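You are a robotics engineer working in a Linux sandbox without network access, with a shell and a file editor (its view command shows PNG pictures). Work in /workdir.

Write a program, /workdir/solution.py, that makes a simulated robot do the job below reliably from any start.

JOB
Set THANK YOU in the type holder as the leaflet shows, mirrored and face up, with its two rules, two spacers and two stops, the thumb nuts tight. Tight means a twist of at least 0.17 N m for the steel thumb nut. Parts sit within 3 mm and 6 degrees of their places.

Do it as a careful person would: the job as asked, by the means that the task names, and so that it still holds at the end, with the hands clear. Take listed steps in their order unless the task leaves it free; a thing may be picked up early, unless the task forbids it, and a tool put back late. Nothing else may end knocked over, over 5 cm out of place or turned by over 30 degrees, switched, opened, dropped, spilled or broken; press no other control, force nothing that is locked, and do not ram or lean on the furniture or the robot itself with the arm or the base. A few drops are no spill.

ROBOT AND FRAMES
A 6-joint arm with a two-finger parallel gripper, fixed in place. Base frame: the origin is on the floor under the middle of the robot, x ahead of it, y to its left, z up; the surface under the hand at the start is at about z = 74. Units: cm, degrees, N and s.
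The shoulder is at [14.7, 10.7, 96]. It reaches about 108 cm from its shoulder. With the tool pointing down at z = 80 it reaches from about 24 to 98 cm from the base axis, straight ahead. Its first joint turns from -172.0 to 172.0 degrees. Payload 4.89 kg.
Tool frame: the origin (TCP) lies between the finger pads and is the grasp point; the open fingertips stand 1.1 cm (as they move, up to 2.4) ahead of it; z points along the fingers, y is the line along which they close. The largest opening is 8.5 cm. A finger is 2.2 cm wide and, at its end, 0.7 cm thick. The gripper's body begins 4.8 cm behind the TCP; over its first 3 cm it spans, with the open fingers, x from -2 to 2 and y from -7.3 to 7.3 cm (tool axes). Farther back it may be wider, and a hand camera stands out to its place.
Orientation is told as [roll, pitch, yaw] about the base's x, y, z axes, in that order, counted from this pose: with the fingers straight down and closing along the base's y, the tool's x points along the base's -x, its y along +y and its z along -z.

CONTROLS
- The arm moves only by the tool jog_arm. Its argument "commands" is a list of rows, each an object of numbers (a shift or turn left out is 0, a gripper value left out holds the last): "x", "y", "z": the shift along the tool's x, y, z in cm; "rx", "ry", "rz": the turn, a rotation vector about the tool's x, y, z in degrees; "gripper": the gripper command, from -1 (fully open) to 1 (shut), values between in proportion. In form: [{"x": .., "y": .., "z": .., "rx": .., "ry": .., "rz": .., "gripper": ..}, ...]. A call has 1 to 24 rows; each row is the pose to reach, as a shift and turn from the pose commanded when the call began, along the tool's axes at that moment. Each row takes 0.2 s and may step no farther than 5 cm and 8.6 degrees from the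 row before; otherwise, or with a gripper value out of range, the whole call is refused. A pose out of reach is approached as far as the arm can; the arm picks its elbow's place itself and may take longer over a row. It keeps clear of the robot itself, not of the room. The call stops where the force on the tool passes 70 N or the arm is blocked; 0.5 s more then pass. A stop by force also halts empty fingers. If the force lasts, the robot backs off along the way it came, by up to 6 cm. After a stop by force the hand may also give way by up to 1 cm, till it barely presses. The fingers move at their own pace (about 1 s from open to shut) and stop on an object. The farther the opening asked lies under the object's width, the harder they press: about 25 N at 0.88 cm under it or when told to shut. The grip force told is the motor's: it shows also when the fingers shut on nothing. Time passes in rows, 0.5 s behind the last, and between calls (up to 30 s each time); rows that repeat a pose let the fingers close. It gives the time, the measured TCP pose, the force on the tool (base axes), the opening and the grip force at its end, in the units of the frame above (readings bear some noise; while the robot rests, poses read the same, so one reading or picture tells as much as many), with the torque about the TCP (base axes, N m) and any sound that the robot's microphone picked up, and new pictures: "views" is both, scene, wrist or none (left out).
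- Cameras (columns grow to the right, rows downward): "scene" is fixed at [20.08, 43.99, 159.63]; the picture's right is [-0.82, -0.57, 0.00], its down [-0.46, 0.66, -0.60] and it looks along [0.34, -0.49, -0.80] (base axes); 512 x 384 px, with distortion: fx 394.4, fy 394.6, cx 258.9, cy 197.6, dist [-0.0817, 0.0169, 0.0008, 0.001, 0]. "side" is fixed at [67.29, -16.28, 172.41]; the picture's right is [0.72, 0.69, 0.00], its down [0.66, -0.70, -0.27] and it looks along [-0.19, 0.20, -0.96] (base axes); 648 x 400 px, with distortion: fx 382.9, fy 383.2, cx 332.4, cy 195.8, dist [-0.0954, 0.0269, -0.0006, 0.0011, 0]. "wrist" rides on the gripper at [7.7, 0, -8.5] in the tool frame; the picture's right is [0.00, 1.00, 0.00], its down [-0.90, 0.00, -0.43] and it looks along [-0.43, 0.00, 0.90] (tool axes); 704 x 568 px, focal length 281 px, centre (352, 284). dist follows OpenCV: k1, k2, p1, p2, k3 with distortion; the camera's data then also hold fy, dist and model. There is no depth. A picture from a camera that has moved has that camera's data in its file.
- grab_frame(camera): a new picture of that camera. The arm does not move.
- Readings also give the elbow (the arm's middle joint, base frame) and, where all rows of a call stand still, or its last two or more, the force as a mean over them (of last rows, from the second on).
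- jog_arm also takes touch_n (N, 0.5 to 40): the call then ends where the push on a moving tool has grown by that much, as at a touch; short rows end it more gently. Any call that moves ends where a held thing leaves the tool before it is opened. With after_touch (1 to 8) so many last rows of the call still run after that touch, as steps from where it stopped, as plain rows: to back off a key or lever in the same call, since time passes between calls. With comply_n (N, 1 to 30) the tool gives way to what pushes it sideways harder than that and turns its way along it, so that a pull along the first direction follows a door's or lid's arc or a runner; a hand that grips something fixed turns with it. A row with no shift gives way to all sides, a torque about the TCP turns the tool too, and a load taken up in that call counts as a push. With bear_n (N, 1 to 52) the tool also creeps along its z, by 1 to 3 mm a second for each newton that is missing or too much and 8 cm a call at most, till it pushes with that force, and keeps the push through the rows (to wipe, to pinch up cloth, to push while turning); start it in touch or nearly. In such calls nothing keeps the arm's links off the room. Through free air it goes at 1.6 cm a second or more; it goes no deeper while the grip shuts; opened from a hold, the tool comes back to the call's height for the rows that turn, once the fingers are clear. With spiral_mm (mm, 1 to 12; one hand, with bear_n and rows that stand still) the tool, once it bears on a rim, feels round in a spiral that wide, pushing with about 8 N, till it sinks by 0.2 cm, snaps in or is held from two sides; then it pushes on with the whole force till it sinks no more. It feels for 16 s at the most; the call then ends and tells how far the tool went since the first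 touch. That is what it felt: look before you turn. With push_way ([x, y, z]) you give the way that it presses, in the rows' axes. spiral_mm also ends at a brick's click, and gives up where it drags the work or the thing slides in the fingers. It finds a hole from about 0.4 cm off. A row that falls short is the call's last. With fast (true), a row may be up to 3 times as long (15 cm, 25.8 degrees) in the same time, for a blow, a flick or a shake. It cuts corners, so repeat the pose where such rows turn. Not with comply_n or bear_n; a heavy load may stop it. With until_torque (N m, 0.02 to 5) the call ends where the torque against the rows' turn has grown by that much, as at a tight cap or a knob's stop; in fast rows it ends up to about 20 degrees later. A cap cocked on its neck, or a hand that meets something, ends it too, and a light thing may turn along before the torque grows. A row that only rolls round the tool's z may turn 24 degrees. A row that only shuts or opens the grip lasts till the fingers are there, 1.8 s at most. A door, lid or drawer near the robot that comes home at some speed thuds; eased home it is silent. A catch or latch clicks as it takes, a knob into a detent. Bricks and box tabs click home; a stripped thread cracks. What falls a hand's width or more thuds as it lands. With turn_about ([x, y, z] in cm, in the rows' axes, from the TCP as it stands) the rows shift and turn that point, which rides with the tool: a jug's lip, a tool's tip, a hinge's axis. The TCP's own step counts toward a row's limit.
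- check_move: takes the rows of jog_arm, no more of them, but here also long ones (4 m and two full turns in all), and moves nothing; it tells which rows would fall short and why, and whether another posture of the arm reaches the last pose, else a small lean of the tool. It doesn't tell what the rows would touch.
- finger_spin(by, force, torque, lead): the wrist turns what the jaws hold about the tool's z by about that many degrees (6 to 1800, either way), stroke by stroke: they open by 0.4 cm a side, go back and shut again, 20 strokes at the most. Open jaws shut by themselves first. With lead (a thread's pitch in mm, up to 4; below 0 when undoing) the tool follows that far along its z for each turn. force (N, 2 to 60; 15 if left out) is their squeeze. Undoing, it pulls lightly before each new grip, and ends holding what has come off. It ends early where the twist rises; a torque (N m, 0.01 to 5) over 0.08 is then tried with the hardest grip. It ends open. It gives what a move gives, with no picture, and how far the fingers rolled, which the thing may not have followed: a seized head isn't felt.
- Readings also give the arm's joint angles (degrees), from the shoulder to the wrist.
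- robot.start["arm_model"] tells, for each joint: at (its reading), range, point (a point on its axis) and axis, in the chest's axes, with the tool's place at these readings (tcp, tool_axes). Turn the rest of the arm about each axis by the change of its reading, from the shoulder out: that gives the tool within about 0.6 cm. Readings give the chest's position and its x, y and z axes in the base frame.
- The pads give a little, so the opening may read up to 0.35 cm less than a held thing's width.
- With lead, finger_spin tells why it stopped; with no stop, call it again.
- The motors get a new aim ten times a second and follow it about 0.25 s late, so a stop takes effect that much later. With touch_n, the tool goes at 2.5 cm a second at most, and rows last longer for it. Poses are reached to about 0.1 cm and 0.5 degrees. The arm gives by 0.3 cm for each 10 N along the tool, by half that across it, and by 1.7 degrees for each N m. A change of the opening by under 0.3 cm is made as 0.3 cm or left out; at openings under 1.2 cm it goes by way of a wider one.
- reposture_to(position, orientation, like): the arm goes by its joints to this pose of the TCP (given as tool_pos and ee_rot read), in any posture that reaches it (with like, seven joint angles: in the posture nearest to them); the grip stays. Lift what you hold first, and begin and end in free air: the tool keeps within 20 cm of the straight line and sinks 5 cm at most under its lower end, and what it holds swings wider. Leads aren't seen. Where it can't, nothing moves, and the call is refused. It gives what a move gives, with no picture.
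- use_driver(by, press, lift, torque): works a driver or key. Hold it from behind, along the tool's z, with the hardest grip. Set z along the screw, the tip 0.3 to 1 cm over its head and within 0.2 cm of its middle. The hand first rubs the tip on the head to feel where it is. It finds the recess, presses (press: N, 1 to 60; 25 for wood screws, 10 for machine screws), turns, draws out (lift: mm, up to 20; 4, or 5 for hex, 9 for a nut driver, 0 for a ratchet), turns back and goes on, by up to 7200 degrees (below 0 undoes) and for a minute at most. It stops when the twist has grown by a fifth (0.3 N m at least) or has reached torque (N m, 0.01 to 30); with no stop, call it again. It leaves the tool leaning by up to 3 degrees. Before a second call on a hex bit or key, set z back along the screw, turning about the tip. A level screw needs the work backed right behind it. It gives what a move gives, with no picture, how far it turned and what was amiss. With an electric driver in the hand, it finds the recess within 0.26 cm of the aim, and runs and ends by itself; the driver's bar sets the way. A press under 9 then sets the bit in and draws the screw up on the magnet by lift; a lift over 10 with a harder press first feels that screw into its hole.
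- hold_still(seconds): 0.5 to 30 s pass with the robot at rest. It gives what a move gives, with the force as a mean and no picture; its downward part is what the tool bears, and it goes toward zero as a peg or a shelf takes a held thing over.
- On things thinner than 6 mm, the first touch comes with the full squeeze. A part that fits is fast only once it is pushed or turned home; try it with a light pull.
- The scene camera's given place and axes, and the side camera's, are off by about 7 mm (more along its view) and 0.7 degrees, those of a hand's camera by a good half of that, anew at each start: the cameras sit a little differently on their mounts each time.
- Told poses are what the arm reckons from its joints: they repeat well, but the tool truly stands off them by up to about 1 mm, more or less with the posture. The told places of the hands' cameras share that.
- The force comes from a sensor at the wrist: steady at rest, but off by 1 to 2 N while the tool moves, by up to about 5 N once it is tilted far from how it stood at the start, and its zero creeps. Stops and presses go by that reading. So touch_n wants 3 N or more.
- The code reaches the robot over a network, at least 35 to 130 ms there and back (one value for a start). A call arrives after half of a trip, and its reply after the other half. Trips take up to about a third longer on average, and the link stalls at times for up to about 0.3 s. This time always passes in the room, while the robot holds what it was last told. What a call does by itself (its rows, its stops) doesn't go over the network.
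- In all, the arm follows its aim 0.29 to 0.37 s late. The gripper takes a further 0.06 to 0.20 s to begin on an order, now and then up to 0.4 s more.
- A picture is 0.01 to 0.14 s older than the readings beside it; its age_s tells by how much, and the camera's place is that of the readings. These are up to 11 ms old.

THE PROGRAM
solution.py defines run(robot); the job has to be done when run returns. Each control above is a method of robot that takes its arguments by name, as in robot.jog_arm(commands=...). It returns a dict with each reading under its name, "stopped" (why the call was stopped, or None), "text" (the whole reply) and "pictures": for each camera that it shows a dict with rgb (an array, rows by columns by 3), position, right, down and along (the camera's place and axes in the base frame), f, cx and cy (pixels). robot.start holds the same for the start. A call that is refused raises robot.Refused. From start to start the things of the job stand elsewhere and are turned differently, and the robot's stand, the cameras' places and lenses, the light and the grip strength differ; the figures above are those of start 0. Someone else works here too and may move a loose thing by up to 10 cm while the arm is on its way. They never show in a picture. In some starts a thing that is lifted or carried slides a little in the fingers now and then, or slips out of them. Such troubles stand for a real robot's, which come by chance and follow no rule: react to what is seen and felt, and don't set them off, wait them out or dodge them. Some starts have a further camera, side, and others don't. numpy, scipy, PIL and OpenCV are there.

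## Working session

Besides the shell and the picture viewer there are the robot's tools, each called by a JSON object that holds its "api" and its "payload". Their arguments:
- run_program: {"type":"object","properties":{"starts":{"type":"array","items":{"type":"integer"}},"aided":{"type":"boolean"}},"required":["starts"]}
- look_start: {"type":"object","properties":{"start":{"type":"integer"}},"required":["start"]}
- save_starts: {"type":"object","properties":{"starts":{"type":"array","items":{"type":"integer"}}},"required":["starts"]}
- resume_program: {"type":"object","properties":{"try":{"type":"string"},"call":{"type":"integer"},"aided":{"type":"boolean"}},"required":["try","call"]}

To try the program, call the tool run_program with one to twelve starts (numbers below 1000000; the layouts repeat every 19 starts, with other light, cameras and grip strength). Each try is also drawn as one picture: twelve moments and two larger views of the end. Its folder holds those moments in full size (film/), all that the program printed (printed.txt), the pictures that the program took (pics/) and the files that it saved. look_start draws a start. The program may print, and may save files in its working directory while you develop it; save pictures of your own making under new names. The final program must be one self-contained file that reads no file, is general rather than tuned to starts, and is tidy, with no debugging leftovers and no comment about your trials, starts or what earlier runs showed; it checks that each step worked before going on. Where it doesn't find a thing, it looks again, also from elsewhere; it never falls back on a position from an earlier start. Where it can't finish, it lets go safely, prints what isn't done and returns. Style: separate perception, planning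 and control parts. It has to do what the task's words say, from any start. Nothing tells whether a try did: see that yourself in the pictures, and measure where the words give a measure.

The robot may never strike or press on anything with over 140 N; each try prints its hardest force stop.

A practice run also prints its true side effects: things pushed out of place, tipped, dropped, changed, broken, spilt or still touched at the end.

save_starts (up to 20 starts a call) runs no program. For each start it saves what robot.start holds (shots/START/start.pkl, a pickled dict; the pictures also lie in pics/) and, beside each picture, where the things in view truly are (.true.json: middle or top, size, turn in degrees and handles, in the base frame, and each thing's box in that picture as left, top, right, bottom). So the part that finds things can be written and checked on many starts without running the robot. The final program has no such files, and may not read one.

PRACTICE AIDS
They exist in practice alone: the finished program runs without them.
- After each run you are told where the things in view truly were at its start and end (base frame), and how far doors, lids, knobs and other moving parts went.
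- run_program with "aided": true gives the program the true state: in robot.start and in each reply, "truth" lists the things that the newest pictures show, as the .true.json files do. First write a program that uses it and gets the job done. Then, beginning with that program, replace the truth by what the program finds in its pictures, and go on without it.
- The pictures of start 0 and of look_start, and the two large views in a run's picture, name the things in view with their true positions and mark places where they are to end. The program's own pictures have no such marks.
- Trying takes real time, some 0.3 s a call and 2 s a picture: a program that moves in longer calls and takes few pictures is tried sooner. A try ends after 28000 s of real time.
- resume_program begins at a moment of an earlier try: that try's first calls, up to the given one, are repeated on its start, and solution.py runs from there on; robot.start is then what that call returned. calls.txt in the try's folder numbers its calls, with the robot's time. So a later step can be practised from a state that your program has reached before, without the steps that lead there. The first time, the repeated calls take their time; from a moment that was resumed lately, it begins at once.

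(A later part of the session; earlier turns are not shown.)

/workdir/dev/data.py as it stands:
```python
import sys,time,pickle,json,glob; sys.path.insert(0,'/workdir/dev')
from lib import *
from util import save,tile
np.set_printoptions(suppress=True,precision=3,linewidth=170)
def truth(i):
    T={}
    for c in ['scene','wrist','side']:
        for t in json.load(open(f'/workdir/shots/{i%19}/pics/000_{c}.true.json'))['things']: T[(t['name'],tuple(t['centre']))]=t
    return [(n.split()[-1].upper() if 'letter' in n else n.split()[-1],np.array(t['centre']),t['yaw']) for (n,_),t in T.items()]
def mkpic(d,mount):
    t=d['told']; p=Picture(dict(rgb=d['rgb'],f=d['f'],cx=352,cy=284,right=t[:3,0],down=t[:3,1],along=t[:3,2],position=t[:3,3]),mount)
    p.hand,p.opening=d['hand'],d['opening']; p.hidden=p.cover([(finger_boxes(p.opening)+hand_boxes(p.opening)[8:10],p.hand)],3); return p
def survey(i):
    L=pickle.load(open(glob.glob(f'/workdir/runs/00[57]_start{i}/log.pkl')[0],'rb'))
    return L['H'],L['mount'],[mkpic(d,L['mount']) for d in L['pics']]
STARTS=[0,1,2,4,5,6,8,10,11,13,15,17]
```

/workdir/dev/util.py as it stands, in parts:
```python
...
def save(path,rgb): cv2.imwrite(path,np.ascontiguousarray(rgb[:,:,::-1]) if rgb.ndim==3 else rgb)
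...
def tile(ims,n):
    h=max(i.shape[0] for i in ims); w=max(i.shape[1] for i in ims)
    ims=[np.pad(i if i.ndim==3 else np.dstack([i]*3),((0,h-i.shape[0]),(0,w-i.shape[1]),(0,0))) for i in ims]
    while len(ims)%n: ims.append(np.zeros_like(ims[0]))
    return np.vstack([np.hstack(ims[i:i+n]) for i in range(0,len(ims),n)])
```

{"api": "run_program", "payload": {"starts": [1,2,3,4,5,6]}}

```text
start 1: the program ran to its end; ended at 762 s after 309 calls; force stops 0; side effects: none; picture: runs/012_start1/film.png
truly, at the start (base frame, cm): brass letter t middle [72.9, -4.8, 75.2], turned 114.0 degrees; brass letter h middle [51.3, 20.7, 75.2], turned 123.0 degrees; brass letter a middle [44.9, 34.3, 75.2], turned -62.0 degrees; brass letter n middle [72.9, 19.0, 75.2], turned -101.0 degrees; brass letter k middle [71.7, 12.0, 75.2], turned 117.0 degrees; blank spacer middle [70.0, -19.6, 75.0], turned 20.0 degrees; brass letter y middle [56.9, 27.3, 75.2], turned -91.0 degrees; brass letter o middle [46.6, -4.8, 75.2], turned 116.0 degrees; brass letter u middle [43.8, 21.1, 75.2], turned 147.0 degrees; blank spacer middle [84.7, -28.0, 75.0], turned 122.0 degrees; brass rule middle [39.5, -17.9, 75.2], turned 104.0 degrees; line stop middle [50.0, -17.9, 75.0], turned 26.0 degrees; brass rule middle [44.6, 4.6, 75.2], turned -120.0 degrees; line stop middle [62.1, -20.7, 75.0], turned 62.0 degrees; steel thumb nut middle [70.5, -36.0, 74.6], turned -150.0 degrees; steel thumb nut middle [47.5, -11.5, 74.6], turned -103.0 degrees
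truly, at the end (base frame, cm): brass letter t middle [64.3, -5.7, 75.8], turned -90.0 degrees; brass letter h middle [64.3, -3.8, 75.8], turned 90.0 degrees; brass letter a middle [64.3, -1.7, 75.8], turned -90.0 degrees; brass letter n middle [64.3, 0.5, 75.8], turned -90.0 degrees; brass letter k middle [64.3, 2.5, 75.8], turned -90.0 degrees; blank spacer middle [59.7, -5.6, 75.6], turned 90.0 degrees; brass letter y middle [59.7, -3.6, 75.8], turned -90.0 degrees; brass letter o middle [59.7, -1.5, 75.8], turned 90.0 degrees; brass letter u middle [59.7, 0.6, 75.8], turned -90.0 degrees; blank spacer middle [59.7, 2.5, 75.6], turned 90.0 degrees; brass rule middle [55.7, -1.6, 75.8], turned 90.0 degrees; line stop middle [59.7, 6.5, 75.6], turned -90.0 degrees; brass rule middle [68.3, -1.5, 75.8], turned 90.0 degrees; line stop middle [64.3, 6.5, 75.6], turned -90.0 degrees; steel thumb nut middle [59.3, 12.9, 74.6], turned -177.0 degrees; steel thumb nut middle [64.3, 8.3, 76.1], turned -100.0 degrees
nut on the second line's side: the nut has turned in the fingers

start 2: the program ran to its end; ended at 361 s after 211 calls; force stops 0; side effects: none; picture: runs/012_start2/film.png
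truly, at the start (base frame, cm): brass letter t middle [86.7, 2.2, 75.2], turned 103.0 degrees; brass letter h middle [84.5, -5.6, 75.2], turned 2.0 degrees; brass letter a middle [80.8, 7.3, 75.2], turned -129.0 degrees; brass letter n middle [92.3, 3.3, 75.2], turned 67.0 degrees; brass letter k middle [69.7, 9.8, 75.2], turned 135.0 degrees; blank spacer middle [69.1, -44.7, 75.0], turned 150.0 degrees; brass letter y middle [59.5, -8.1, 75.2], turned 142.0 degrees; brass letter o middle [76.0, 12.8, 75.2], turned 87.0 degrees; brass letter u middle [78.0, -3.6, 75.2], turned -118.0 degrees; blank spacer middle [79.9, -35.7, 75.0], turned 102.0 degrees; brass rule middle [59.5, -20.0, 75.2], turned -15.0 degrees; line stop middle [64.6, -36.4, 75.0], turned -100.0 degrees; brass rule middle [77.6, -51.0, 75.2], turned -128.0 degrees; line stop middle [60.5, -26.0, 75.0], turned 32.0 degrees; steel thumb nut middle [73.0, -63.2, 74.6], turned -37.0 degrees; steel thumb nut middle [70.7, -39.4, 74.6], turned -14.0 degrees
truly, at the end (base frame, cm): brass letter t middle [79.3, -30.7, 75.8], turned -90.0 degrees; brass letter h middle [79.3, -28.8, 75.8], turned -90.0 degrees; brass letter a middle [79.3, -26.7, 75.8], turned -90.0 degrees; brass letter n middle [79.3, -24.5, 75.8], turned -90.0 degrees; brass letter k middle [79.3, -22.5, 75.8], turned -90.0 degrees; blank spacer middle [69.1, -44.7, 75.0], turned 150.0 degrees; brass letter y middle [74.7, -28.6, 75.8], turned -90.0 degrees; brass letter o middle [74.7, -26.5, 75.8], turned 90.0 degrees; brass letter u middle [78.0, -3.6, 75.2], turned -118.0 degrees; blank spacer middle [74.7, -30.6, 75.6], turned 90.0 degrees; brass rule middle [59.5, -20.0, 75.2], turned -15.0 degrees; line stop middle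 [64.6, -36.4, 75.0], turned -100.0 degrees; brass rule middle [77.6, -51.0, 75.2], turned -128.0 degrees; line stop middle [60.5, -26.0, 75.0], turned 32.0 degrees; steel thumb nut middle [73.0, -63.2, 74.6], turned -37.0 degrees; steel thumb nut middle [70.7, -39.4, 74.6], turned -14.0 degrees
N on the first line's side: the N is no longer where it was
U on the second line's side: the U is no longer where it was
U on the second line's side: the U is no longer where it was
U on the second line's side: the U is no longer where it was
U on the second line's side: the U is no longer where it was
U on the second line's side: the U is no longer where it was
U on the second line's side: the U is no longer where it was
U on the second line's side: the U is no longer where it was
U on the second line's side: the U is no longer where it was
Stopped: the U on the second line's side could not be set

start 3: the program ran to its end; ended at 297 s after 187 calls; force stops 0; side effects: none; picture: runs/012_start3/film.png
truly, at the start (base frame, cm): brass letter t middle [50.1, 19.2, 75.2], turned -108.0 degrees; brass letter h middle [56.0, 29.4, 75.2], turned -14.0 degrees; brass letter a middle [44.1, 39.8, 75.2], turned 79.0 degrees; brass letter n middle [52.6, -3.8, 75.2], turned -27.0 degrees; brass letter k middle [55.3, 22.4, 75.2], turned 166.0 degrees; blank spacer middle [65.3, -20.8, 75.0], turned 88.0 degrees; brass letter y middle [38.3, 8.3, 75.2], turned -119.0 degrees; brass letter o middle [64.9, 32.2, 75.2], turned 114.0 degrees; brass letter u middle [48.9, 4.9, 75.2], turned -13.0 degrees; blank spacer middle [42.5, 0.4, 75.0], turned 97.0 degrees; brass rule middle [74.5, -26.5, 75.2], turned 148.0 degrees; line stop middle [45.4, 12.2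, 75.0], turned -147.0 degrees; brass rule middle [57.8, -8.9, 75.2], turned 11.0 degrees; line stop middle [63.8, -29.4, 75.0], turned -81.0 degrees; steel thumb nut middle [69.2, -15.1, 74.6], turned -149.0 degrees; steel thumb nut middle [71.6, -7.2, 74.6], turned -74.0 degrees
truly, at the end (base frame, cm): brass letter t middle [64.3, -0.7, 75.8], turned -90.0 degrees; brass letter h middle [64.3, 1.2, 75.8], turned -90.0 degrees; brass letter a middle [64.3, 3.3, 75.8], turned -90.0 degrees; brass letter n middle [64.3, 5.5, 75.8], turned -90.0 degrees; brass letter k middle [64.3, 7.5, 75.8], turned -90.0 degrees; blank spacer middle [65.3, -20.8, 75.0], turned 88.0 degrees; brass letter y middle [41.1, 5.6, 75.0], turned 29.0 degrees; brass letter o middle [64.9, 32.2, 75.2], turned 114.0 degrees; brass letter u middle [48.9, 4.9, 75.2], turned -13.0 degrees; blank spacer middle [59.7, -0.6, 75.6], turned 90.0 degrees; brass rule middle [74.5, -26.5, 75.2], turned 148.0 degrees; line stop middle [45.4, 12.2, 75.0], turned -147.0 degrees; brass rule middle [57.8, -8.9, 75.2], turned 11.0 degrees; line stop middle [63.8, -29.4, 75.0], turned -81.0 degrees; steel thumb nut middle [69.2, -15.1, 74.6], turned -149.0 degrees; steel thumb nut middle [71.6, -7.2, 74.6], turned -74.0 degrees
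A on the first line's side: the part slipped out of the fingers
K on the first line's side: the part slipped out of the fingers
Y on the second line's side: the part slipped out of the fingers
Stopped: no loose Y was found

start 4: the program ran to its end; ended at 834 s after 307 calls; force stops 0; side effects: none; picture: runs/012_start4/film.png
truly, at the start (base frame, cm): brass letter t middle [54.1, 23.2, 75.2], turned -159.0 degrees; brass letter h middle [57.2, 32.7, 75.2], turned 155.0 degrees; brass letter a middle [82.1, 9.3, 75.2], turned -74.0 degrees; brass letter n middle [71.4, 46.9, 75.2], turned -97.0 degrees; brass letter k middle [60.6, 21.8, 75.2], turned 43.0 degrees; blank spacer middle [60.9, 2.2, 75.0], turned -149.0 degrees; brass letter y middle [68.8, 33.7, 75.2], turned 73.0 degrees; brass letter o middle [69.5, 21.6, 75.2], turned -136.0 degrees; brass letter u middle [82.6, 17.8, 75.2], turned -161.0 degrees; blank spacer middle [72.4, -7.5, 75.0], turned 20.0 degrees; brass rule middle [46.0, -1.7, 75.2], turned -121.0 degrees; line stop middle [78.4, -13.3, 75.0], turned 105.0 degrees; brass rule middle [67.1, -21.2, 75.2], turned -42.0 degrees; line stop middle [86.5, -27.5, 75.0], turned 65.0 degrees; steel thumb nut middle [61.4, -6.1, 74.6], turned -172.0 degrees; steel thumb nut middle [77.3, -25.7, 74.6], turned -80.0 degrees
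truly, at the end (base frame, cm): brass letter t middle [74.3, -0.7, 75.8], turned -90.0 degrees; brass letter h middle [74.3, 1.2, 75.8], turned -90.0 degrees; brass letter a middle [74.3, 3.3, 75.8], turned -90.0 degrees; brass letter n middle [74.3, 5.5, 75.8], turned -90.0 degrees; brass letter k middle [74.3, 7.5, 75.8], turned -90.0 degrees; blank spacer middle [69.7, -0.6, 75.6], turned -90.0 degrees; brass letter y middle [69.7, 1.4, 75.8], turned -90.0 degrees; brass letter o middle [69.7, 3.5, 75.8], turned -90.0 degrees; brass letter u middle [69.7, 5.6, 75.8], turned -90.0 degrees; blank spacer middle [69.7, 7.5, 75.6], turned -90.0 degrees; brass rule middle [78.2, 3.5, 75.8], turned 90.0 degrees; line stop middle [74.3, 11.5, 75.6], turned -90.0 degrees; brass rule middle [65.7, 3.5, 75.8], turned -90.0 degrees; line stop middle [69.7, 11.5, 75.6], turned -90.0 degrees; steel thumb nut middle [74.3, 13.3, 76.1], turned -166.0 degrees; steel thumb nut middle [69.7, 13.3, 76.1], turned -122.0 degrees
rule on the second line's side: the fingers missed the rule

start 5: the program ran to its end; ended at 1263 s after 318 calls; force stops 0; side effects: none; picture: runs/012_start5/film.png
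truly, at the start (base frame, cm): brass letter t middle [67.0, 33.0, 75.2], turned -14.0 degrees; brass letter h middle [68.6, 26.0, 75.2], turned 10.0 degrees; brass letter a middle [52.7, 42.3, 75.2], turned -109.0 degrees; brass letter n middle [67.3, 40.3, 75.2], turned -34.0 degrees; brass letter k middle [41.1, 19.0, 75.2], turned -133.0 degrees; blank spacer middle [71.1, -13.4, 75.0], turned 33.0 degrees; brass letter y middle [76.2, 35.1, 75.2], turned 147.0 degrees; brass letter o middle [48.4, 13.5, 75.2], turned -175.0 degrees; brass letter u middle [46.2, 20.0, 75.2], turned 33.0 degrees; blank spacer middle [59.5, -27.2, 75.0], turned 67.0 degrees; brass rule middle [55.3, 17.3, 75.2], turned -113.0 degrees; line stop middle [60.1, -9.1, 75.0], turned 84.0 degrees; brass rule middle [71.9, -24.3, 75.2], turned -145.0 degrees; line stop middle [49.5, -10.8, 75.0], turned 125.0 degrees; steel thumb nut middle [87.5, -25.0, 74.6], turned -76.0 degrees; steel thumb nut middle [68.3, -7.9, 74.6], turned 35.0 degrees
truly, at the end (base frame, cm): brass letter t middle [69.3, -0.7, 75.8], turned -90.0 degrees; brass letter h middle [69.3, 1.2, 75.8], turned -90.0 degrees; brass letter a middle [69.3, 3.3, 75.8], turned -90.0 degrees; brass letter n middle [69.3, 5.5, 75.8], turned -90.0 degrees; brass letter k middle [69.3, 7.5, 75.8], turned -90.0 degrees; blank spacer middle [64.7, -0.6, 75.6], turned 90.0 degrees; brass letter y middle [64.7, 1.4, 75.8], turned -90.0 degrees; brass letter o middle [64.7, 3.5, 75.8], turned 90.0 degrees; brass letter u middle [64.7, 5.6, 75.8], turned -90.0 degrees; blank spacer middle [64.7, 7.5, 75.6], turned 90.0 degrees; brass rule middle [73.3, 3.5, 75.8], turned 90.0 degrees; line stop middle [69.3, 11.5, 75.6],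 turned -90.0 degrees; brass rule middle [60.7, 3.5, 75.8], turned -90.0 degrees; line stop middle [64.7, 11.5, 75.6], turned -90.0 degrees; steel thumb nut middle [64.7, 13.3, 76.1], turned -100.0 degrees; steel thumb nut middle [69.3, 13.3, 76.1], turned -142.0 degrees
A on the first line's side: the part slipped out of the fingers
nut on the first line's side: the nut does not get tight

start 6: the program ran to its end; ended at 856 s after 295 calls; force stops 0; side effects: none; picture: runs/012_start6/film.png
truly, at the start (base frame, cm): brass letter t middle [71.4, 14.4, 75.2], turned 65.0 degrees; brass letter h middle [79.2, 15.6, 75.2], turned 58.0 degrees; brass letter a middle [57.7, 1.7, 75.2], turned -166.0 degrees; brass letter n middle [53.3, -1.0, 75.2], turned -4.0 degrees; brass letter k middle [80.0, 6.5, 75.2], turned -40.0 degrees; blank spacer middle [69.7, -36.7, 75.0], turned 150.0 degrees; brass letter y middle [63.7, 29.1, 75.2], turned -64.0 degrees; brass letter o middle [77.2, -21.3, 75.2], turned -138.0 degrees; brass letter u middle [86.8, 20.7, 75.2], turned -62.0 degrees; blank spacer middle [70.0, -23.2, 75.0], turned -41.0 degrees; brass rule middle [57.4, -17.3, 75.2], turned 90.0 degrees; line stop middle [87.8, -34.1, 75.0], turned 4.0 degrees; brass rule middle [71.7, -47.5, 75.2], turned 159.0 degrees; line stop middle [75.1, -30.8, 75.0], turned -114.0 degrees; steel thumb nut middle [86.2, -49.7, 74.6], turned 136.0 degrees; steel thumb nut middle [69.1, -29.1, 74.6], turned -51.0 degrees
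truly, at the end (base frame, cm): brass letter t middle [74.3, -15.7, 75.8], turned -90.0 degrees; brass letter h middle [74.3, -13.8, 75.8], turned 90.0 degrees; brass letter a middle [74.3, -11.7, 75.8], turned -90.0 degrees; brass letter n middle [74.3, -9.5, 75.8], turned -90.0 degrees; brass letter k middle [74.3, -7.5, 75.8], turned -90.0 degrees; blank spacer middle [69.7, -7.5, 75.6], turned 90.0 degrees; brass letter y middle [69.7, -13.6, 75.8], turned -90.0 degrees; brass letter o middle [69.7, -11.5, 75.8], turned -90.0 degrees; brass letter u middle [69.7, -9.5, 75.8], turned -90.0 degrees; blank spacer middle [69.7, -15.6, 75.6], turned -90.0 degrees; brass rule middle [57.4, -17.3, 75.2], turned 90.0 degrees; line stop middle [69.7, -3.6, 75.6], turned -90.0 degrees; brass rule middle [71.7, -47.5, 75.2], turned 159.0 degrees; line stop middle [74.3, -3.5, 75.6], turned -90.0 degrees; steel thumb nut middle [73.7, -24.2, 75.2], turned 94.0 degrees; steel thumb nut middle [74.3, -1.7, 76.1], turned -54.0 degrees
nut on the first line's side: the nut does not get tight
nut on the first line's side: the part slipped out of the fingers
Stopped: no loose nut was found
```

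```bash
cd /workdir; for s in 1 5 6; do echo "== $s"; awk '/STEP nut/{p=1} /STEP rule/{p=0} p' runs/012_start$s/log.txt | grep -v "measure_holder\|look #" | cut -c1-200 | sed 's/  */ /g'; done
```

```text
== 1
STEP nut on the first line's side
 grasp nut q0.86 r24 [ 47.561 -11.574 73.976 0. -0. 0. ] -> [ 0. 0. 2.7 0. -0. 0. ] final True open 4.0
 grasp nut q0.88 r22 [ 47.547 -11.575 73.976 0. -0. 0.001] -> [ 0. 0. 2.7 0. -0. 0. ] final True open 4.0
 feel [ 0. 0. -3.47] 6 -> False H[ 4.982 -14.472 2.784 0. -0.3 0.175] F[0.0, 0.8, 0.1]
 grip True 2.28 2.24 42.6
 measure_held q0.74 [ 0.019 -0.011 -0.059 0. 1.982 -0. ]
 aim [-0.003 -0.024 -0.013 -0.193 -0.118 0.182]
 feel [ 0. 0. -1.34] 3.5 -> True P[-14.932 2.291 2.042 -0.1 -0.118 0.271] F[0.4, 0.5, 0.0]
 slip_on True P[-14.932 2.291 2.042 -0.1 -0.118 0.271]
 spin 0.0 H[-14.99 2.296 4.594 0.2 -0.9 -0.025] rolled 900.0 
 spin 0.0 H[-15. 2.346 4.284 0.7 -0.3 -0.225] rolled 900.0 
 spin 0.3 H[-14.96 2.266 4.384 0.4 0.1 48.475] rolled 352.0 the twist at the wrist rose to the torque asked for
 check True (array([-0.03 , 0.005, 0. , 0.001, -0.003, -0. ]), 0.9885057471264368)
STEP nut on the second line's side
 grasp nut q0.93 r42 [ 70.579 -35.98 73.976 0. -0. 0. ] -> [ 0. 0. 2.7 0. -0. 0. ] final True open 4.0
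 grasp nut q0.89 r22 [ 70.561 -35.973 73.976 0. -0. 0. ] -> [ 0. 0. 2.7 0. -0. 0. ] final True open 4.0
 feel [ 0. 0. -3.43] 6 -> False H[29.332 8.557 2.794 -0.4 -0.3 44.975] F[0.6, 0.7, 0.1]
 grip True 2.28 2.27 42.6
 measure_held q0.76 [ 0.299 -0.005 -0.326 0.001 8.339 -0. ]
PRINT nut on the second line's side: the nut has turned in the fingers
 feel [ 0. 0. -5.01] 4 -> True P[-24.561 -4.001 -0.151 0.297 0.039 -0.182] F[0.5, 0.3, 0.3]
 put_down H[-25.323 -3.939 8.894 0.3 -8.3 -0.225]
 grasp nut q0.60 r30 [ 58.01 17.902 73.976 0. -0. -89.975] -> [ 0. 0. 2.7 0. -0. 0. ] final True open 4.0
 grasp nut q0.76 r22 [58.014 18.399 73.976 0. -0. 0. ] -> [ 0. 0. 2.7 0. -0. 0. ] final True open 4.0
 feel [ 0. 0. -3.45] 6 -> False H[-25.073 -3.969 2.804 0.3 -0.1 0.075] F[-0.2, 1.5, -0.5]
 grip True 2.28 2.27 43.0
 measure_held q0.79 [ 0.397 0.033 -0.501 0. 7.538 0. ]
 aim [-0.015 -0.022 0.045 0.011 0.338 0.077]
 feel [ 0. 0. -1.39] 3.5 -> True P[-15.023 -2.28 2.112 0. 0.338 0.075] F[0.1, 0.2, 0.6]
 slip_on True P[-15.023 -2.28 2.112 0. 0.338 0.075]
 spin 0.0 H[-14.962 -2.354 5.014 -0.1 -0.1 -0.225] rolled 0.0 the jaws are shut, and hold nothing
 spin 0.27 H[-14.992 -2.284 4.394 -0.2 -0.2 143.075] rolled 385.0 it turns too hard, or the strokes slip, at about 0.27 N m
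 check False (array([-0.045, -0.247, -0. , -0. , 0. , 0. ]), 0.20689655172413793)
== 5
STEP nut on the first line's side
 grasp nut q0.88 r25 [68.266 -7.935 73.947 0. -0. -0. ] -> [ 0. 0. 2.7 0. -0. 0. ] final True open 4.0
 grasp nut q0.83 r21 [68.315 -7.875 73.947 0. -0. 0. ] -> [ 0. 0. 2.7 0. -0. 0. ] final True open 4.0
 feel [ 0. 0. -3.47] 6 -> False H[ 6.204 1.283 2.793 -0.1 -0.1 -0.311] F[-0.7, 0.4, 0.2]
 grip True 2.28 2.24 21.8
 measure_held q0.77 [ 0.242 0.024 -0.22 0.001 -0.519 -0. ]
 aim [ 0.031 -0.006 0.001 0.4 -0.019 0.149]
 feel [ 0. 0. -1.35] 3.5 -> True P[-14.926 2.373 2.387 0.401 -0.019 0.185] F[0.3, 0.2, 0.8]
 slip_on True P[-14.926 2.373 2.387 0.401 -0.019 0.185]
 spin 0.12 H[-14.946 2.317 4.763 -0.2 0.1 50.389] rolled 261.0 it turns too hard, or the strokes slip, at about 0.12 N m
 spin 0.0 H[-14.866 2.397 4.563 -0.5 -0.3 0.189] rolled 900.0 
 spin 0.0 H[-14.866 2.337 4.733 -0.2 -0. 0.989] rolled 900.0 
 spin 0.0 H[-14.926 2.337 4.563 -0.5 -0.1 0.589] rolled 900.0 
 spin 0.0 H[-14.826 2.297 4.573 -0.5 -0.7 1.089] rolled 900.0 
 spin 0.0 H[-14.956 2.327 4.533 0. -0.3 0.189] rolled 900.0 
PRINT nut on the first line's side: the nut does not get tight
 grasp nut q0.60 r23 [69.441 19.823 73.947 0. -0. 0. ] -> [ 0. 0. 2.7 0. -0. 0. ] final True open 4.0
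 grasp nut q0.62 r21 [69.428 19.843 73.947 0. -0. -0. ] -> [ 0. 0. 2.7 0. -0. 0. ] final True open 4.0
 feel [ 0. 0. -3.5] 6 -> False H[-21.386 2.438 2.753 -0.1 -0.1 179.889] F[-0.1, 0.0, 0.7]
 grip True 2.28 2.27 21.4
 measure_held q0.73 [ 0.033 0.01 -0.027 0.001 1.197 -0. ]
 aim [-0.012 -0.032 0.033 0.106 -0.003 0.193]
 feel [ 0. 0. -1.38] 3.5 -> True P[-14.917 2.332 2.086 0.101 -0.103 0.291] F[-0.2, 0.4, 0.5]
 slip_on True P[-14.917 2.332 2.086 0.101 -0.103 0.291]
 spin 0.0 H[-14.906 2.367 4.723 -0.9 -0.2 0.089] rolled 900.0 
 spin 0.0 H[-14.906 2.327 4.343 -0.2 0.4 -0.011] rolled 900.0 
 spin 0.27 H[-14.906 2.367 4.413 0. -0.3 37.189] rolled 462.0 it turns too hard, or the strokes slip, at about 0.27 N m
 check True (array([-0.006, 0.02 , 0.001, 0.003, -0.003, -0. ]), 0.8620689655172413)
STEP nut on the second line's side
 grasp nut q0.77 r34 [ 87.426 -24.968 73.947 0. -0. 0. ] -> [ 0. 0. 2.7 0. -0. 0. ] final True open 4.0
 grasp nut q0.82 r21 [ 87.528 -24.982 73.947 0. -0. -0. ] -> [ 0. 0. 2.7 0. -0. 0. ] final True open 4.0
 feel [ 0. 0. -3.58] 6 -> False H[23.418 20.609 2.703 0.1 -0. 29.789] F[0.0, 0.9, 0.2]
 grip True 2.28 2.27 22.0
 measure_held q0.72 [ 0.056 0.003 0.003 0.003 0.802 -0. ]
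 aim [-0.007 0.016 -0.017 0.202 0.102 -0.035]
 feel [ 0. 0. -1.33] 3.5 -> True P[-14.907 -2.296 2.113 0.103 0.102 -0.009] F[-0.1, 0.4, -0.3]
 slip_on True P[-14.907 -2.296 2.113 0.103 0.102 -0.009]
 spin 0.0 H[-14.917 -2.233 4.573 -0.6 0.4 0.289] rolled 900.0 
 spin 0.0 H[-14.937 -2.253 4.233 -0.6 -0.1 0.189] rolled 900.0 
 spin 0.25 H[-14.927 -2.263 4.323 0. 0.7 72.989] rolled 456.0 it turns too hard, or the strokes slip, at about 0.25 N m
 check True (array([-0.025, -0.009, 0.001, 0.004, -0.001, -0. ]), 0.8735632183908046)
== 6
STEP nut on the first line's side
 grasp nut q0.85 r28 [ 69.231 -29.016 74.019 0. -0. 0. ] -> [ 0. 0. 2.7 0. -0. 0. ] final True open 4.0
 grasp nut q0.87 r22 [ 69.255 -28.996 74.019 0. -0. 0.001] -> [ 0. 0. 2.7 0. -0. 0. ] final True open 4.0
 feel [ 0. 0. -3.52] 6 -> False H[12.493 -2.888 2.781 -0.1 -0.1 -0.085] F[0.2, -0.7, 0.2]
 grip True 2.28 2.28 21.4
 measure_held q0.74 [ 0.054 -0.005 -0.023 -0.001 2.688 0. ]
 aim [-0.008 0.032 -0.062 -0.307 0.088 -0.124]
 feel [ 0. 0. -1.29] 3.5 -> True P[-14.923 2.303 2.421 -0.301 0.088 -0.099] F[0.1, -0.4, -0.4]
 slip_on True P[-14.923 2.303 2.421 -0.301 0.088 -0.099]
 spin 0.0 H[-15.02 2.273 4.581 -0.7 -0.4 0.315] rolled 900.0 
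 spin 0.0 H[-14.98 2.283 4.271 -0.9 0.2 0.715] rolled 900.0 
 spin 0.0 H[-14.95 2.253 4.321 -0.4 -0. -71.185] rolled 790.0 
 spin 0.0 H[-15.03 2.273 4.351 -0.2 -0.3 1.415] rolled 900.0 
 spin 0.0 H[-14.97 2.283 4.371 -0.2 -0.4 1.215] rolled 900.0 
 spin 0.0 H[-14.98 2.283 4.311 -0.1 -0.3 1.515] rolled 900.0 
PRINT nut on the first line's side: the nut does not get tight
 grasp nut q0.73 r38 [ 86.339 -49.614 74.019 0. -0. 0. ] -> [ -0.3 0. 2.9 0. -10. 0. ] final False open 4.0
 grasp nut q0.87 r23 [ 86.351 -49.581 74.019 0. -0. 0. ] -> [ -0.3 0. 2.9 0. -10. 0. ] final False open 4.0
 feel [ 0. 0. -3.5] 6 -> False H[ 33.078 13.901 2.961 0. -10. 89.915] F[0.8, -0.8, 0.0]
 grip True 2.28 2.28 21.9
 feel [ 0. 0. -4.93] 4 -> True P[7.483 3.951 0.01 0. 0. 0.315] F[0.9, -0.9, 1.0]
 put_down H[ 7.203 3.97 8.981 0. -10. 0.315]
 grasp nut q0.60 r30 [ 76.111 -24.002 74.019 0. -0. -89.915] -> [ 0. 0. 2.7 0. -0. 0. ] final True open 4.0
 grasp nut q0.83 r22 [ 76.11 -23.979 74.019 0. -0. 0.001] -> [ 0. 0. 2.7 0. -0. 0. ] final True open 4.0
 feel [ 0. 0. -3.45] 6 -> False H[ 7.513 4.029 2.721 0.2 0.2 -0.085] F[1.0, -0.6, -0.2]
 grip True 2.28 2.28 22.2
 SLIP from P[ 7.443 4.034 0. 0.1 0.2 -0.085] to P[ 7.433 4.009 4.27 0.2 0.2 -0.085] t 812.1 813.7 stopped in row 4: the held thing left the tool; the commanded pose is now the mea
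PRINT nut on the first line's side: the part slipped out of the fingers
PRINT Stopped: no loose nut was found
END done 12 cpu 22
```

```bash
cd /workdir && grep -h "SLIP" runs/012_start*/log.txt | cut -c1-260 | sed 's/  */ /g'; for s in 1 4 5; do grep -h "tip_in\|slip_on" runs/012_start$s/log.txt | cut -c1-200 | sed 's/  */ /g'; done; grep -h "slide_in False" runs/012_start*/log.txt | wc -l
```

```text
 SLIP from P[-41.399 -17.879 4.26 0.3 0.1 169.193] to P[-36.097 -12.177 4.27 0.1 -0. 137.593] t 98.7 100.2 stopped in row 5: the held thing left the tool; the commanded pose is now the measured one 0.0 None
 SLIP from P[ -24.029 -6.726 4.148 -0.2 0.3 -103.607] to P[ -20.805 -3.725 4.139 -0.1 0.1 -174.507] t 189.5 192.0 stopped in row 10: the held thing left the tool; the commanded pose is now the measured one 0.0 None
 SLIP from P[ -9.876 -23.661 4.241 0. -0.3 -29.207] to P[ -8.918 -17.148 4.172 -0.4 -0.4 -20.507] t 252.5 253.8 stopped in row 4: the held thing left the tool; the commanded pose is now the measured one 0.0 None
 SLIP from P[-43.79 -14.229 4.26 0.2 0.3 -18.711] to P[-17.241 0.357 4.35 0.2 0.1 -5.111] t 98.1 102.0 stopped in row 16: the held thing left the tool; the commanded pose is now the measured one 0.0 None
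 SLIP from P[ 7.443 4.034 0. 0.1 0.2 -0.085] to P[ 7.433 4.009 4.27 0.2 0.2 -0.085] t 812.1 813.7 stopped in row 4: the held thing left the tool; the commanded pose is now the measured one 0.0 None
 slip_on True P[-13.117 2.297 1.065 0.2 -0.068 -0.425]
 slip_on True P[-13.104 -2.277 1.071 0.601 -0.053 -0.021]
 slip_on True P[-14.932 2.291 2.042 -0.1 -0.118 0.271]
 slip_on True P[-15.023 -2.28 2.112 0. 0.338 0.075]
 tip_in True P[-4.546 6.288 0.595 0.001 0.198 0.062]
 tip_in True P[-5.016 -6.271 0.677 0.002 -0.148 -0.031]
 slip_on True P[-13.088 2.302 1.138 -0.103 -0.197 0.166]
 slip_on True P[-13.121 -2.224 1.106 0.2 0.108 0.064]
 slip_on True P[-14.924 2.362 2.064 0.102 -0.09 0.067]
 slip_on True P[-14.955 -2.241 2.07 0. 0.099 -0.337]
 tip_in True P[-4.54 6.301 0.77 -0.397 -0.207 -0.177]
 tip_in True P[-5.06 -6.232 0.637 0.001 -0.213 -0.032]
 slip_on True P[-13.052 2.36 1.035 0.097 0.042 0.302]
 slip_on True P[-13.081 -2.26 1.054 -0.001 -0.276 0.198]
 slip_on True P[-14.926 2.373 2.387 0.401 -0.019 0.185]
 slip_on True P[-14.917 2.332 2.086 0.101 -0.103 0.291]
 slip_on True P[-14.907 -2.296 2.113 0.103 0.102 -0.009]
 tip_in True P[-5.132 6.331 0.705 0.2 -0.014 -0.107]
 tip_in True P[-5.11 -6.242 0.678 -0.299 0.148 0. ]
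0
```

```bash
cd /workdir && for s in 1 4; do awk '/STEP rule/{p=1} p' runs/012_start$s/log.txt | grep -v "measure_holder\|grasp" | cut -c1-200 | sed 's/  */ /g' | head -12; done; for s in 1 5 6; do echo == $s; awk '/STEP nut/{p=1} /STEP rule/{p=0} p' runs/012_start$s/log.txt | grep "look #\|STEP\|measure_held\|PRINT" | cut -c1-60 | tr '\n' ';' | sed 's/  */ /g'; echo; done; cat dev/showp.py
```

```text
STEP rule on the first line's side
 look #59 t=705
 feel [ 0. 0. -3.47] 6 -> False H[-11.509 -17.145 3.634 0.1 -0. 150.375] F[-0.3, 0.7, -0.2]
 grip True 1.27 1.29 42.8
 look #60 t=717
 measure_held q0.90 [ 0.148 0.036 -0.064 0.001 -0.302 -0.013]
 aim [ 0.017 0.019 -0.041 0.089 -0.002 0.132]
 feel [ 0. 0. -0.76] 3.5 -> False P[-5.603 6.314 1.566 0.1 4.498 0.061] F[-0.3, 0.8, -2.1]
 feel [-0. -1.1 0. ] 3.5 -> False P[-4.513 6.304 1.526 0.1 4.498 0.061] F[-0.5, 1.4, -2.6]
 feel [ 0. 0. -0.62] 3.5 -> True P[-4.546 6.288 0.595 0.001 0.198 0.062] F[-0.5, 0.0, -1.9]
 tip_in True P[-4.546 6.288 0.595 0.001 0.198 0.062]
 look #61 t=733
STEP rule on the first line's side
 look #56 t=770
 feel [ 0. 0. -3.51] 6 -> False H[ -0.182 -25.879 3.616 0. -0. 148.363] F[0.1, -0.4, -0.3]
 grip True 1.27 1.27 27.7
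 look #57 t=782
 measure_held q0.92 [ 0.259 0.014 -0.152 0.001 3.193 -0.018]
 aim [ 0.016 -0.018 0.019 -0.296 0.193 -0.131]
 feel [ 0. 0. -0.82] 3.5 -> False P[-5.613 6.309 1.553 -0.3 4.693 -0.172] F[-0.2, 0.2, -2.7]
 feel [ 0. -1.1 0. ] 3.5 -> False P[-4.593 6.278 1.563 -0.3 4.693 -0.172] F[0.1, 0.8, -3.0]
 feel [ 0. 0. -0.74] 3.5 -> True P[-4.54 6.301 0.77 -0.397 -0.207 -0.177] F[-0.2, -0.5, -2.7]
 tip_in True P[-4.54 6.301 0.77 -0.397 -0.207 -0.177]
 look #58 t=794
== 1
STEP nut on the first line's side; look #51 t=398; look #52 t=409; measure_held q0.74 [ 0.019 -0.011 -0.059 0. 1.982 -0.; look #53 t=586;STEP nut on the second line's side; look #54 t=590; look #55 t=604; measure_held q0.76 [ 0.299 -0.005 -0.326 0.001 8.339 -0.;PRINT nut on the second line's side: the nut has turned in t; look #56 t=617; look #57 t=626; measure_held q0.79 [ 0.397 0.033 -0.501 0. 7.538 0.; look #58 t=703;
== 5
STEP nut on the first line's side; look #51 t=363; look #52 t=373; measure_held q0.77 [ 0.242 0.024 -0.22 0.001 -0.519 -0.;PRINT nut on the first line's side: the nut does not get tig; look #53 t=787; look #54 t=791; look #55 t=804; measure_held q0.73 [ 0.033 0.01 -0.027 0.001 1.197 -0.; look #56 t=992;STEP nut on the second line's side; look #57 t=996; look #58 t=1012; measure_held q0.72 [ 0.056 0.003 0.003 0.003 0.802 -0.; look #59 t=1206;
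== 6
STEP nut on the first line's side; look #50 t=351; look #51 t=362; measure_held q0.74 [ 0.054 -0.005 -0.023 -0.001 2.688 0.;PRINT nut on the first line's side: the nut does not get tig; look #52 t=782; look #53 t=786; look #54 t=807;PRINT nut on the first line's side: the part slipped out of ; look #55 t=820; look #56 t=821; look #57 t=824; look #58 t=828; look #59 t=830; look #60 t=832; look #61 t=834; look #62 t=837; look #63 t=839; look #64 t=843; look #65 t=845; look #66 t=848; look #67 t=850; look #68 t=852; look #69 t=854;PRINT Stopped: no loose nut was found;
from data import *
import sys
F=sorted(glob.glob(sys.argv[1]+'/pics/*wrist.png'))
F=eval('F['+sys.argv[2]+']') if ':' in sys.argv[2] else [F[int(i)] for i in sys.argv[2].split(',')]
crop=eval(sys.argv[3]) if len(sys.argv)>3 else (0,704,0,568)
z=float(sys.argv[4]) if len(sys.argv)>4 else 1
ims=[cv2.resize(cv2.imread(f)[crop[2]:crop[3],crop[0]:crop[1],::-1],None,fx=z,fy=z,interpolation=cv2.INTER_CUBIC if z>1 else cv2.INTER_AREA) for f in F]
ims=[np.uint8(255*(i/255.)**0.7) for i in ims]
save('/workdir/pics/t.png',tile(ims,max(1,min(len(ims),1600//ims[0].shape[1]))))
```

```bash
cd /workdir && cat > dev/showm.py <<'EOF'
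from data import *
import sys
# usage: showm.py "run:idx,idx run:idx" crop zoom   (idx = look number)
ims=[]
crop=eval(sys.argv[2]) if len(sys.argv)>2 else (0,704,0,568)
z=float(sys.argv[3]) if len(sys.argv)>3 else 1
for item in sys.argv[1].split():
    run,idx=item.split(':')
    F=sorted(glob.glob('/workdir/runs/'+run+'/pics/*wrist.png'))
    for i in idx.split(','):
        im=cv2.resize(cv2.imread(F[int(i)+1])[crop[2]:crop[3],crop[0]:crop[1],::-1],None,fx=z,fy=z,interpolation=cv2.INTER_CUBIC if z>1 else cv2.INTER_AREA)
        im=np.uint8(255*(im/255.)**0.7); cv2.putText(im,run[-7:]+'#'+i,(3,14),0,0.5,(255,255,0),1); ims.append(im)
save('/workdir/pics/t.png',tile(ims,max(1,min(len(ims),1600//ims[0].shape[1]))))
EOF
cd dev && python showm.py "012_start1:52,55,57,58 012_start5:52,53,55 012_start6:51,52" "(277,427,130,300)" 3.4
```

```text
(no output)
```

View /workdir/pics/t.png

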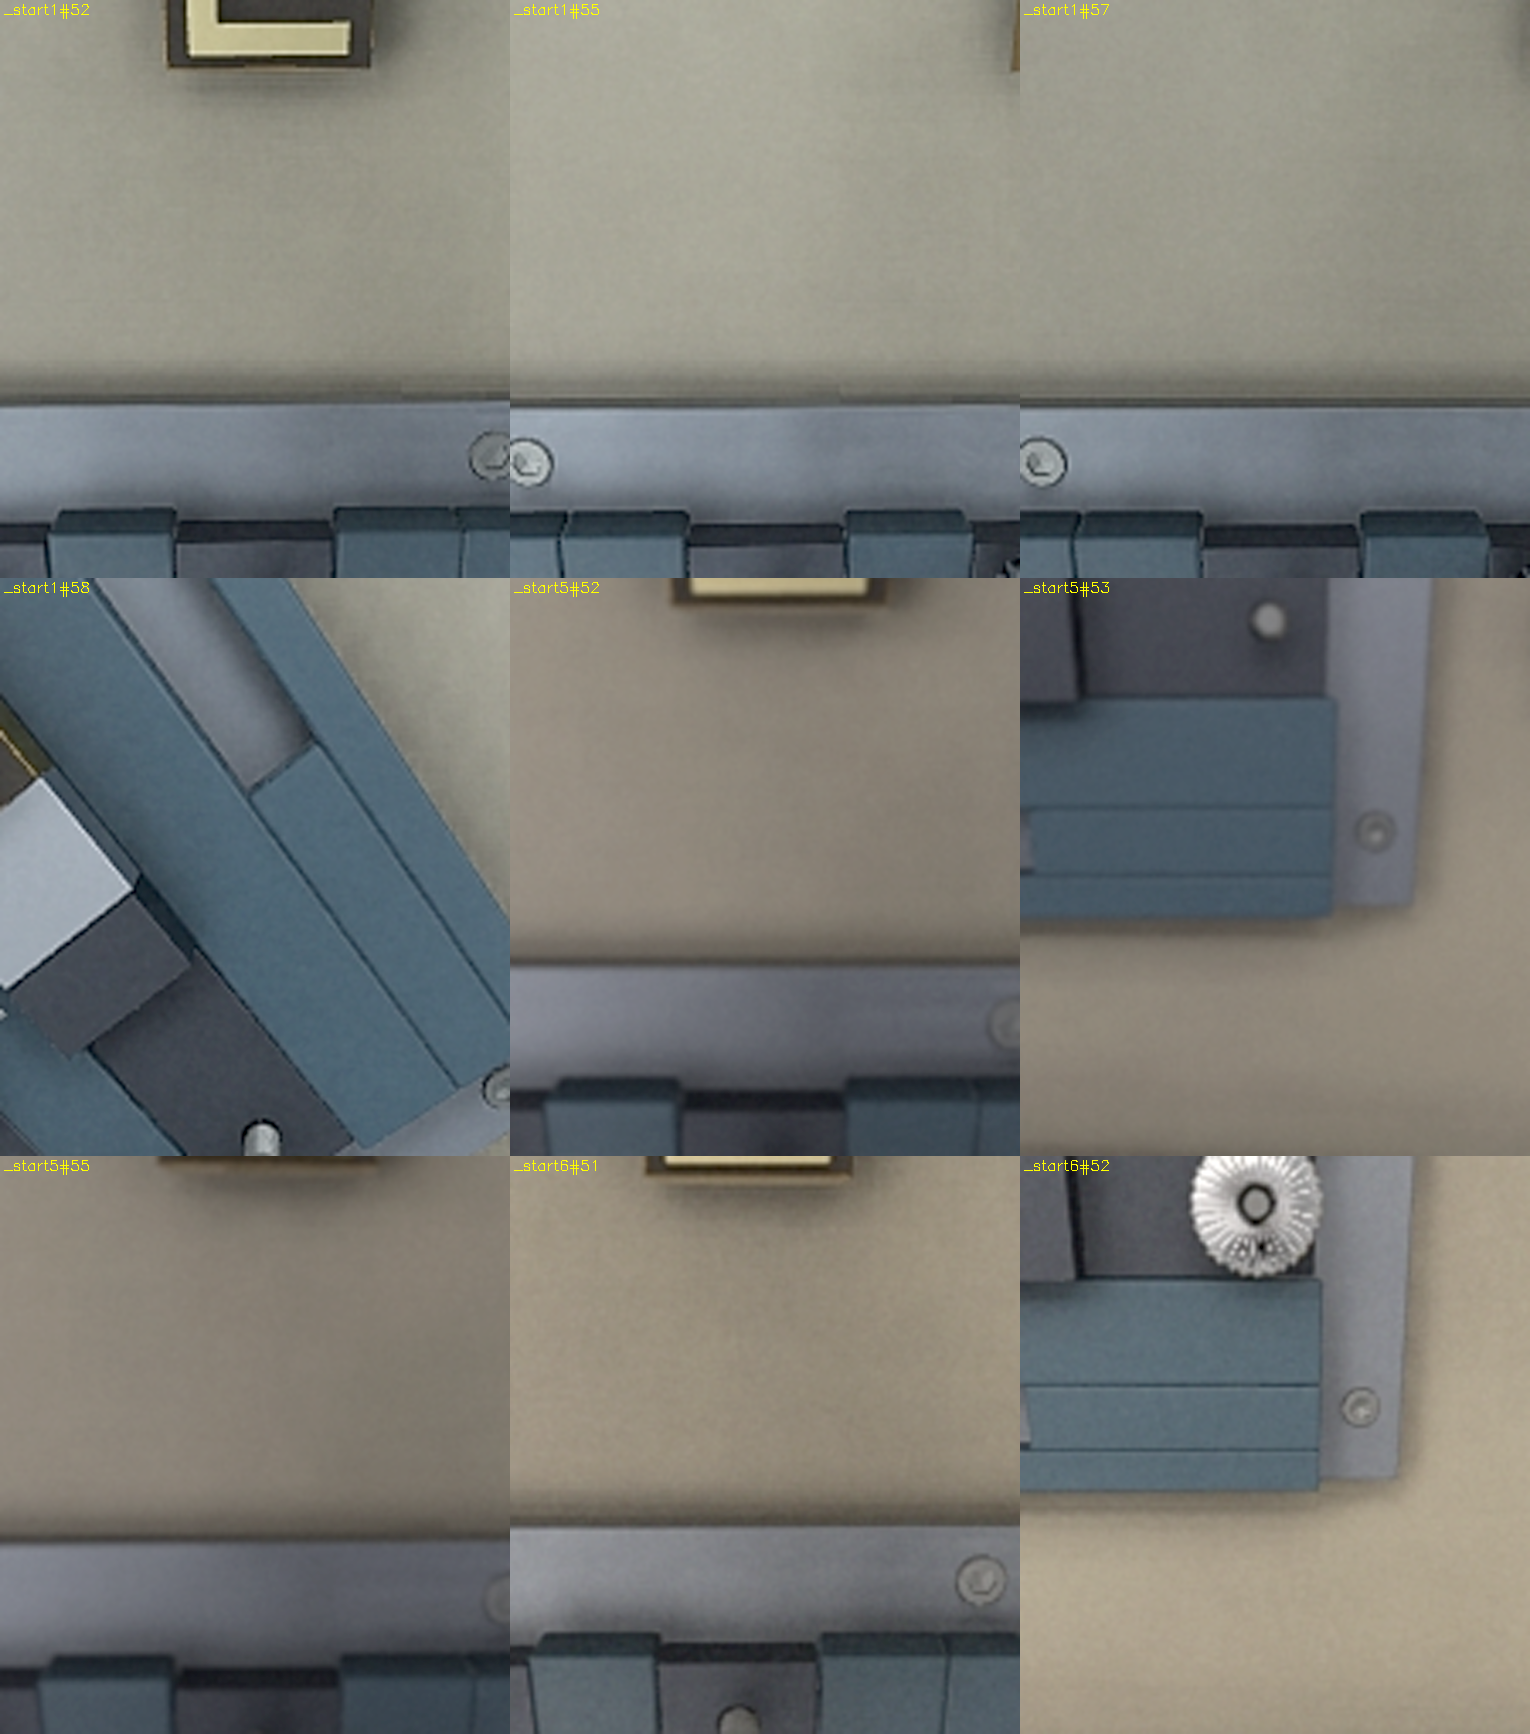

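```bash
cd /workdir/dev && python showm.py "012_start1:52,55,57 012_start5:52,55 012_start6:51" "(292,412,270,390)" 3.2
```

```text
(no output)
```

View /workdir/pics/t.png

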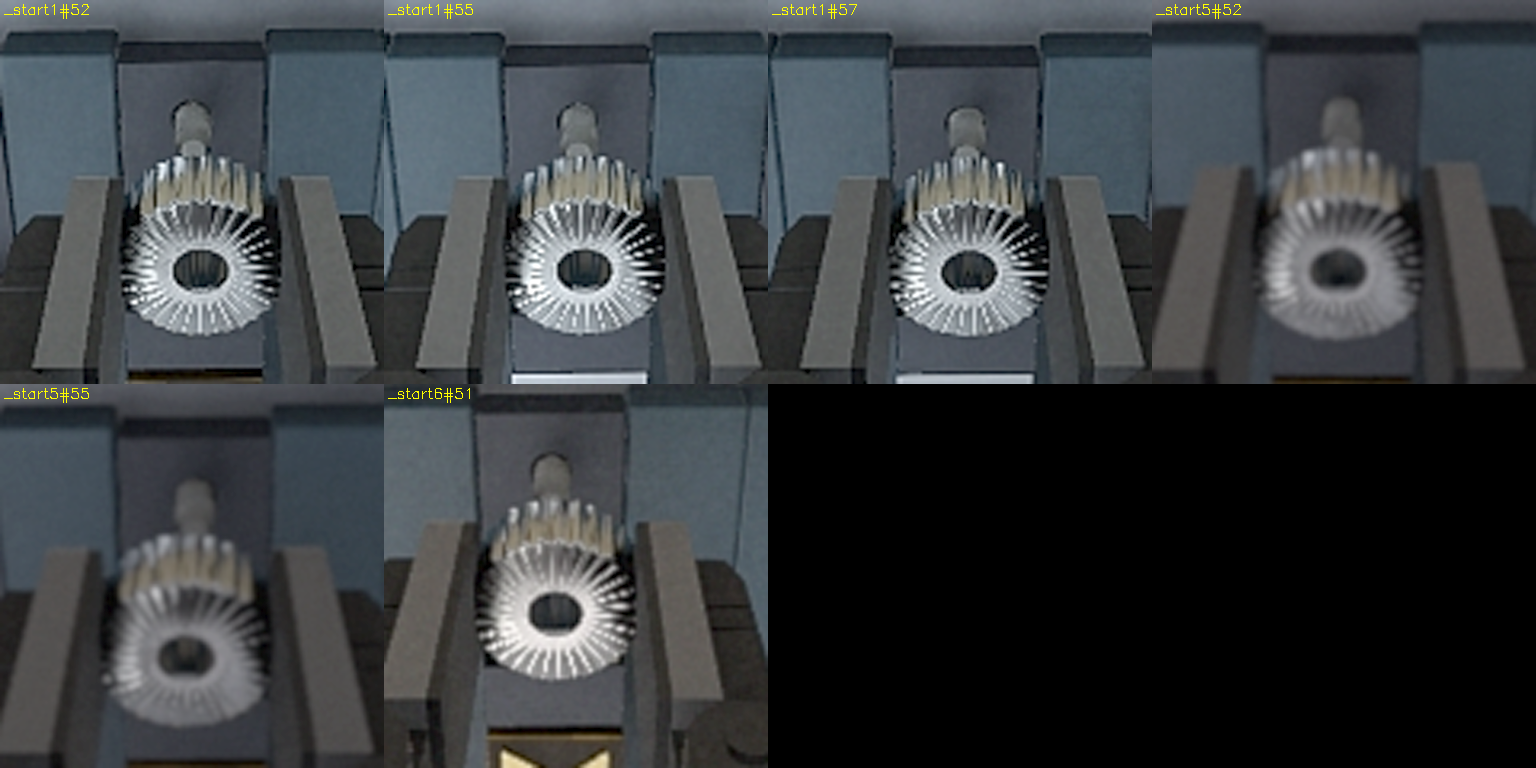

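```bash
cd /workdir && grep -n "finger_spin" runs/012_start6/calls.txt | cut -c1-300; grep -n "finger_spin" runs/012_start5/calls.txt | cut -c1-200 | head -3; for s in 1 2 3 4 5 6; do echo "== $s"; awk '/^STEP/{k=$2} /measure_held/{printf "%s %s\n", k, $0}' runs/012_start$s/log.txt | sed 's/measure_held//; s/  */ /g' | awk '{gsub(/[\[\]]/,""); printf "%s %s(%.2f %.2f %.1f) ", $1,$2,$3,$5,$7}'; echo; done
```

```text
231:231 431.4 s finger_spin
233:233 494.3 s finger_spin
235:235 559.8 s finger_spin
237:237 633.2 s finger_spin
239:239 705.2 s finger_spin
241:241 776.4 s finger_spin
226:226 451.1 s finger_spin
228:228 518.8 s finger_spin
230:230 585.5 s finger_spin
== 1
T q1.00(0.07 -0.04 0.5) H q1.00(-0.02 0.00 0.6) A q0.88(0.01 -0.01 0.8) N q1.00(-0.06 0.06 0.6) K q1.00(-0.07 0.03 0.2) spacer q0.94(0.10 -0.10 -0.3) Y q0.99(0.01 -0.03 0.8) O q0.99(0.04 -0.01 0.7) U q0.91(0.00 -0.02 0.4) spacer q0.88(0.07 -0.03 -0.4) stop q0.91(-0.02 0.07 -0.6) stop q0.86(-0.06 0.12 0.4) nut q0.74(0.02 -0.06 2.0) nut q0.76(0.30 -0.33 8.3) nut q0.79(0.40 -0.50 7.5) rule q0.90(0.15 -0.06 -0.3) rule q0.98(-0.01 0.05 0.3) 
== 2
T q1.00(0.07 -0.02 0.8) H q1.00(0.03 -0.06 1.0) A q0.98(0.05 0.00 0.3) N q1.00(-0.01 0.02 0.4) K q1.00(0.07 -0.01 0.4) spacer q0.88(0.10 -0.05 0.2) Y q0.99(-0.01 -0.02 0.7) O q0.95(0.04 -0.05 0.6) 
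== 3
T q0.87(0.09 -0.11 1.1) H q0.97(0.12 -0.15 0.7) A q0.86(0.01 0.07 -0.1) N q0.96(-0.04 -0.03 0.6) K q0.78(0.08 -0.08 -0.5) spacer q0.96(0.04 0.01 -0.2) 
== 4
T q1.00(-0.03 0.01 -0.1) H q1.00(-0.04 -0.00 0.3) A q0.89(0.02 -0.07 0.3) N q1.00(-0.03 0.08 0.2) K q1.00(-0.07 0.03 0.1) spacer q0.96(0.03 -0.11 0.5) Y q0.99(-0.16 -0.41 2.0) O q0.99(-0.01 -0.12 0.2) U q0.96(0.03 0.07 -0.3) spacer q0.79(0.09 -0.06 -0.2) stop q0.91(-0.08 0.09 0.4) stop q0.81(-0.11 0.12 0.6) nut q0.74(0.09 -0.04 1.9) nut q0.77(0.06 -0.04 2.3) rule q0.92(0.26 -0.15 3.2) rule q0.99(0.02 0.04 -0.1) 
== 5
T q0.95(-0.04 0.04 1.1) H q0.97(0.01 -0.06 1.3) A q0.97(0.04 -0.02 0.9) N q0.91(0.03 -0.01 0.3) K q0.95(0.07 -0.01 0.2) spacer q0.75(0.06 -0.06 -0.3) Y q0.91(0.06 -0.01 1.2) O q1.00(0.08 -0.09 0.7) U q0.96(0.02 0.01 0.2) spacer q0.83(0.01 0.05 -0.2) stop q0.76(0.03 0.05 0.6) stop q0.74(-0.02 0.04 0.1) nut q0.77(0.24 -0.22 -0.5) nut q0.73(0.03 -0.03 1.2) nut q0.72(0.06 0.00 0.8) rule q0.94(-0.05 -0.16 1.1) rule q0.91(-0.04 0.03 0.7) 
== 6
T q1.00(0.02 -0.04 0.3) H q1.00(0.07 -0.04 0.7) A q0.87(0.06 -0.03 0.8) N q1.00(0.01 0.02 -0.0) K q1.00(0.04 -0.03 0.2) spacer q0.96(0.06 -0.07 -0.4) Y q0.98(0.06 -0.08 0.9) O q1.00(0.14 -0.08 0.7) U q0.91(-0.05 -0.01 0.4) spacer q0.77(0.02 -0.04 0.0) stop q0.81(-0.04 0.08 0.9) stop q0.81(-0.10 0.14 1.2) nut q0.74(0.05 -0.02 2.7) 
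```

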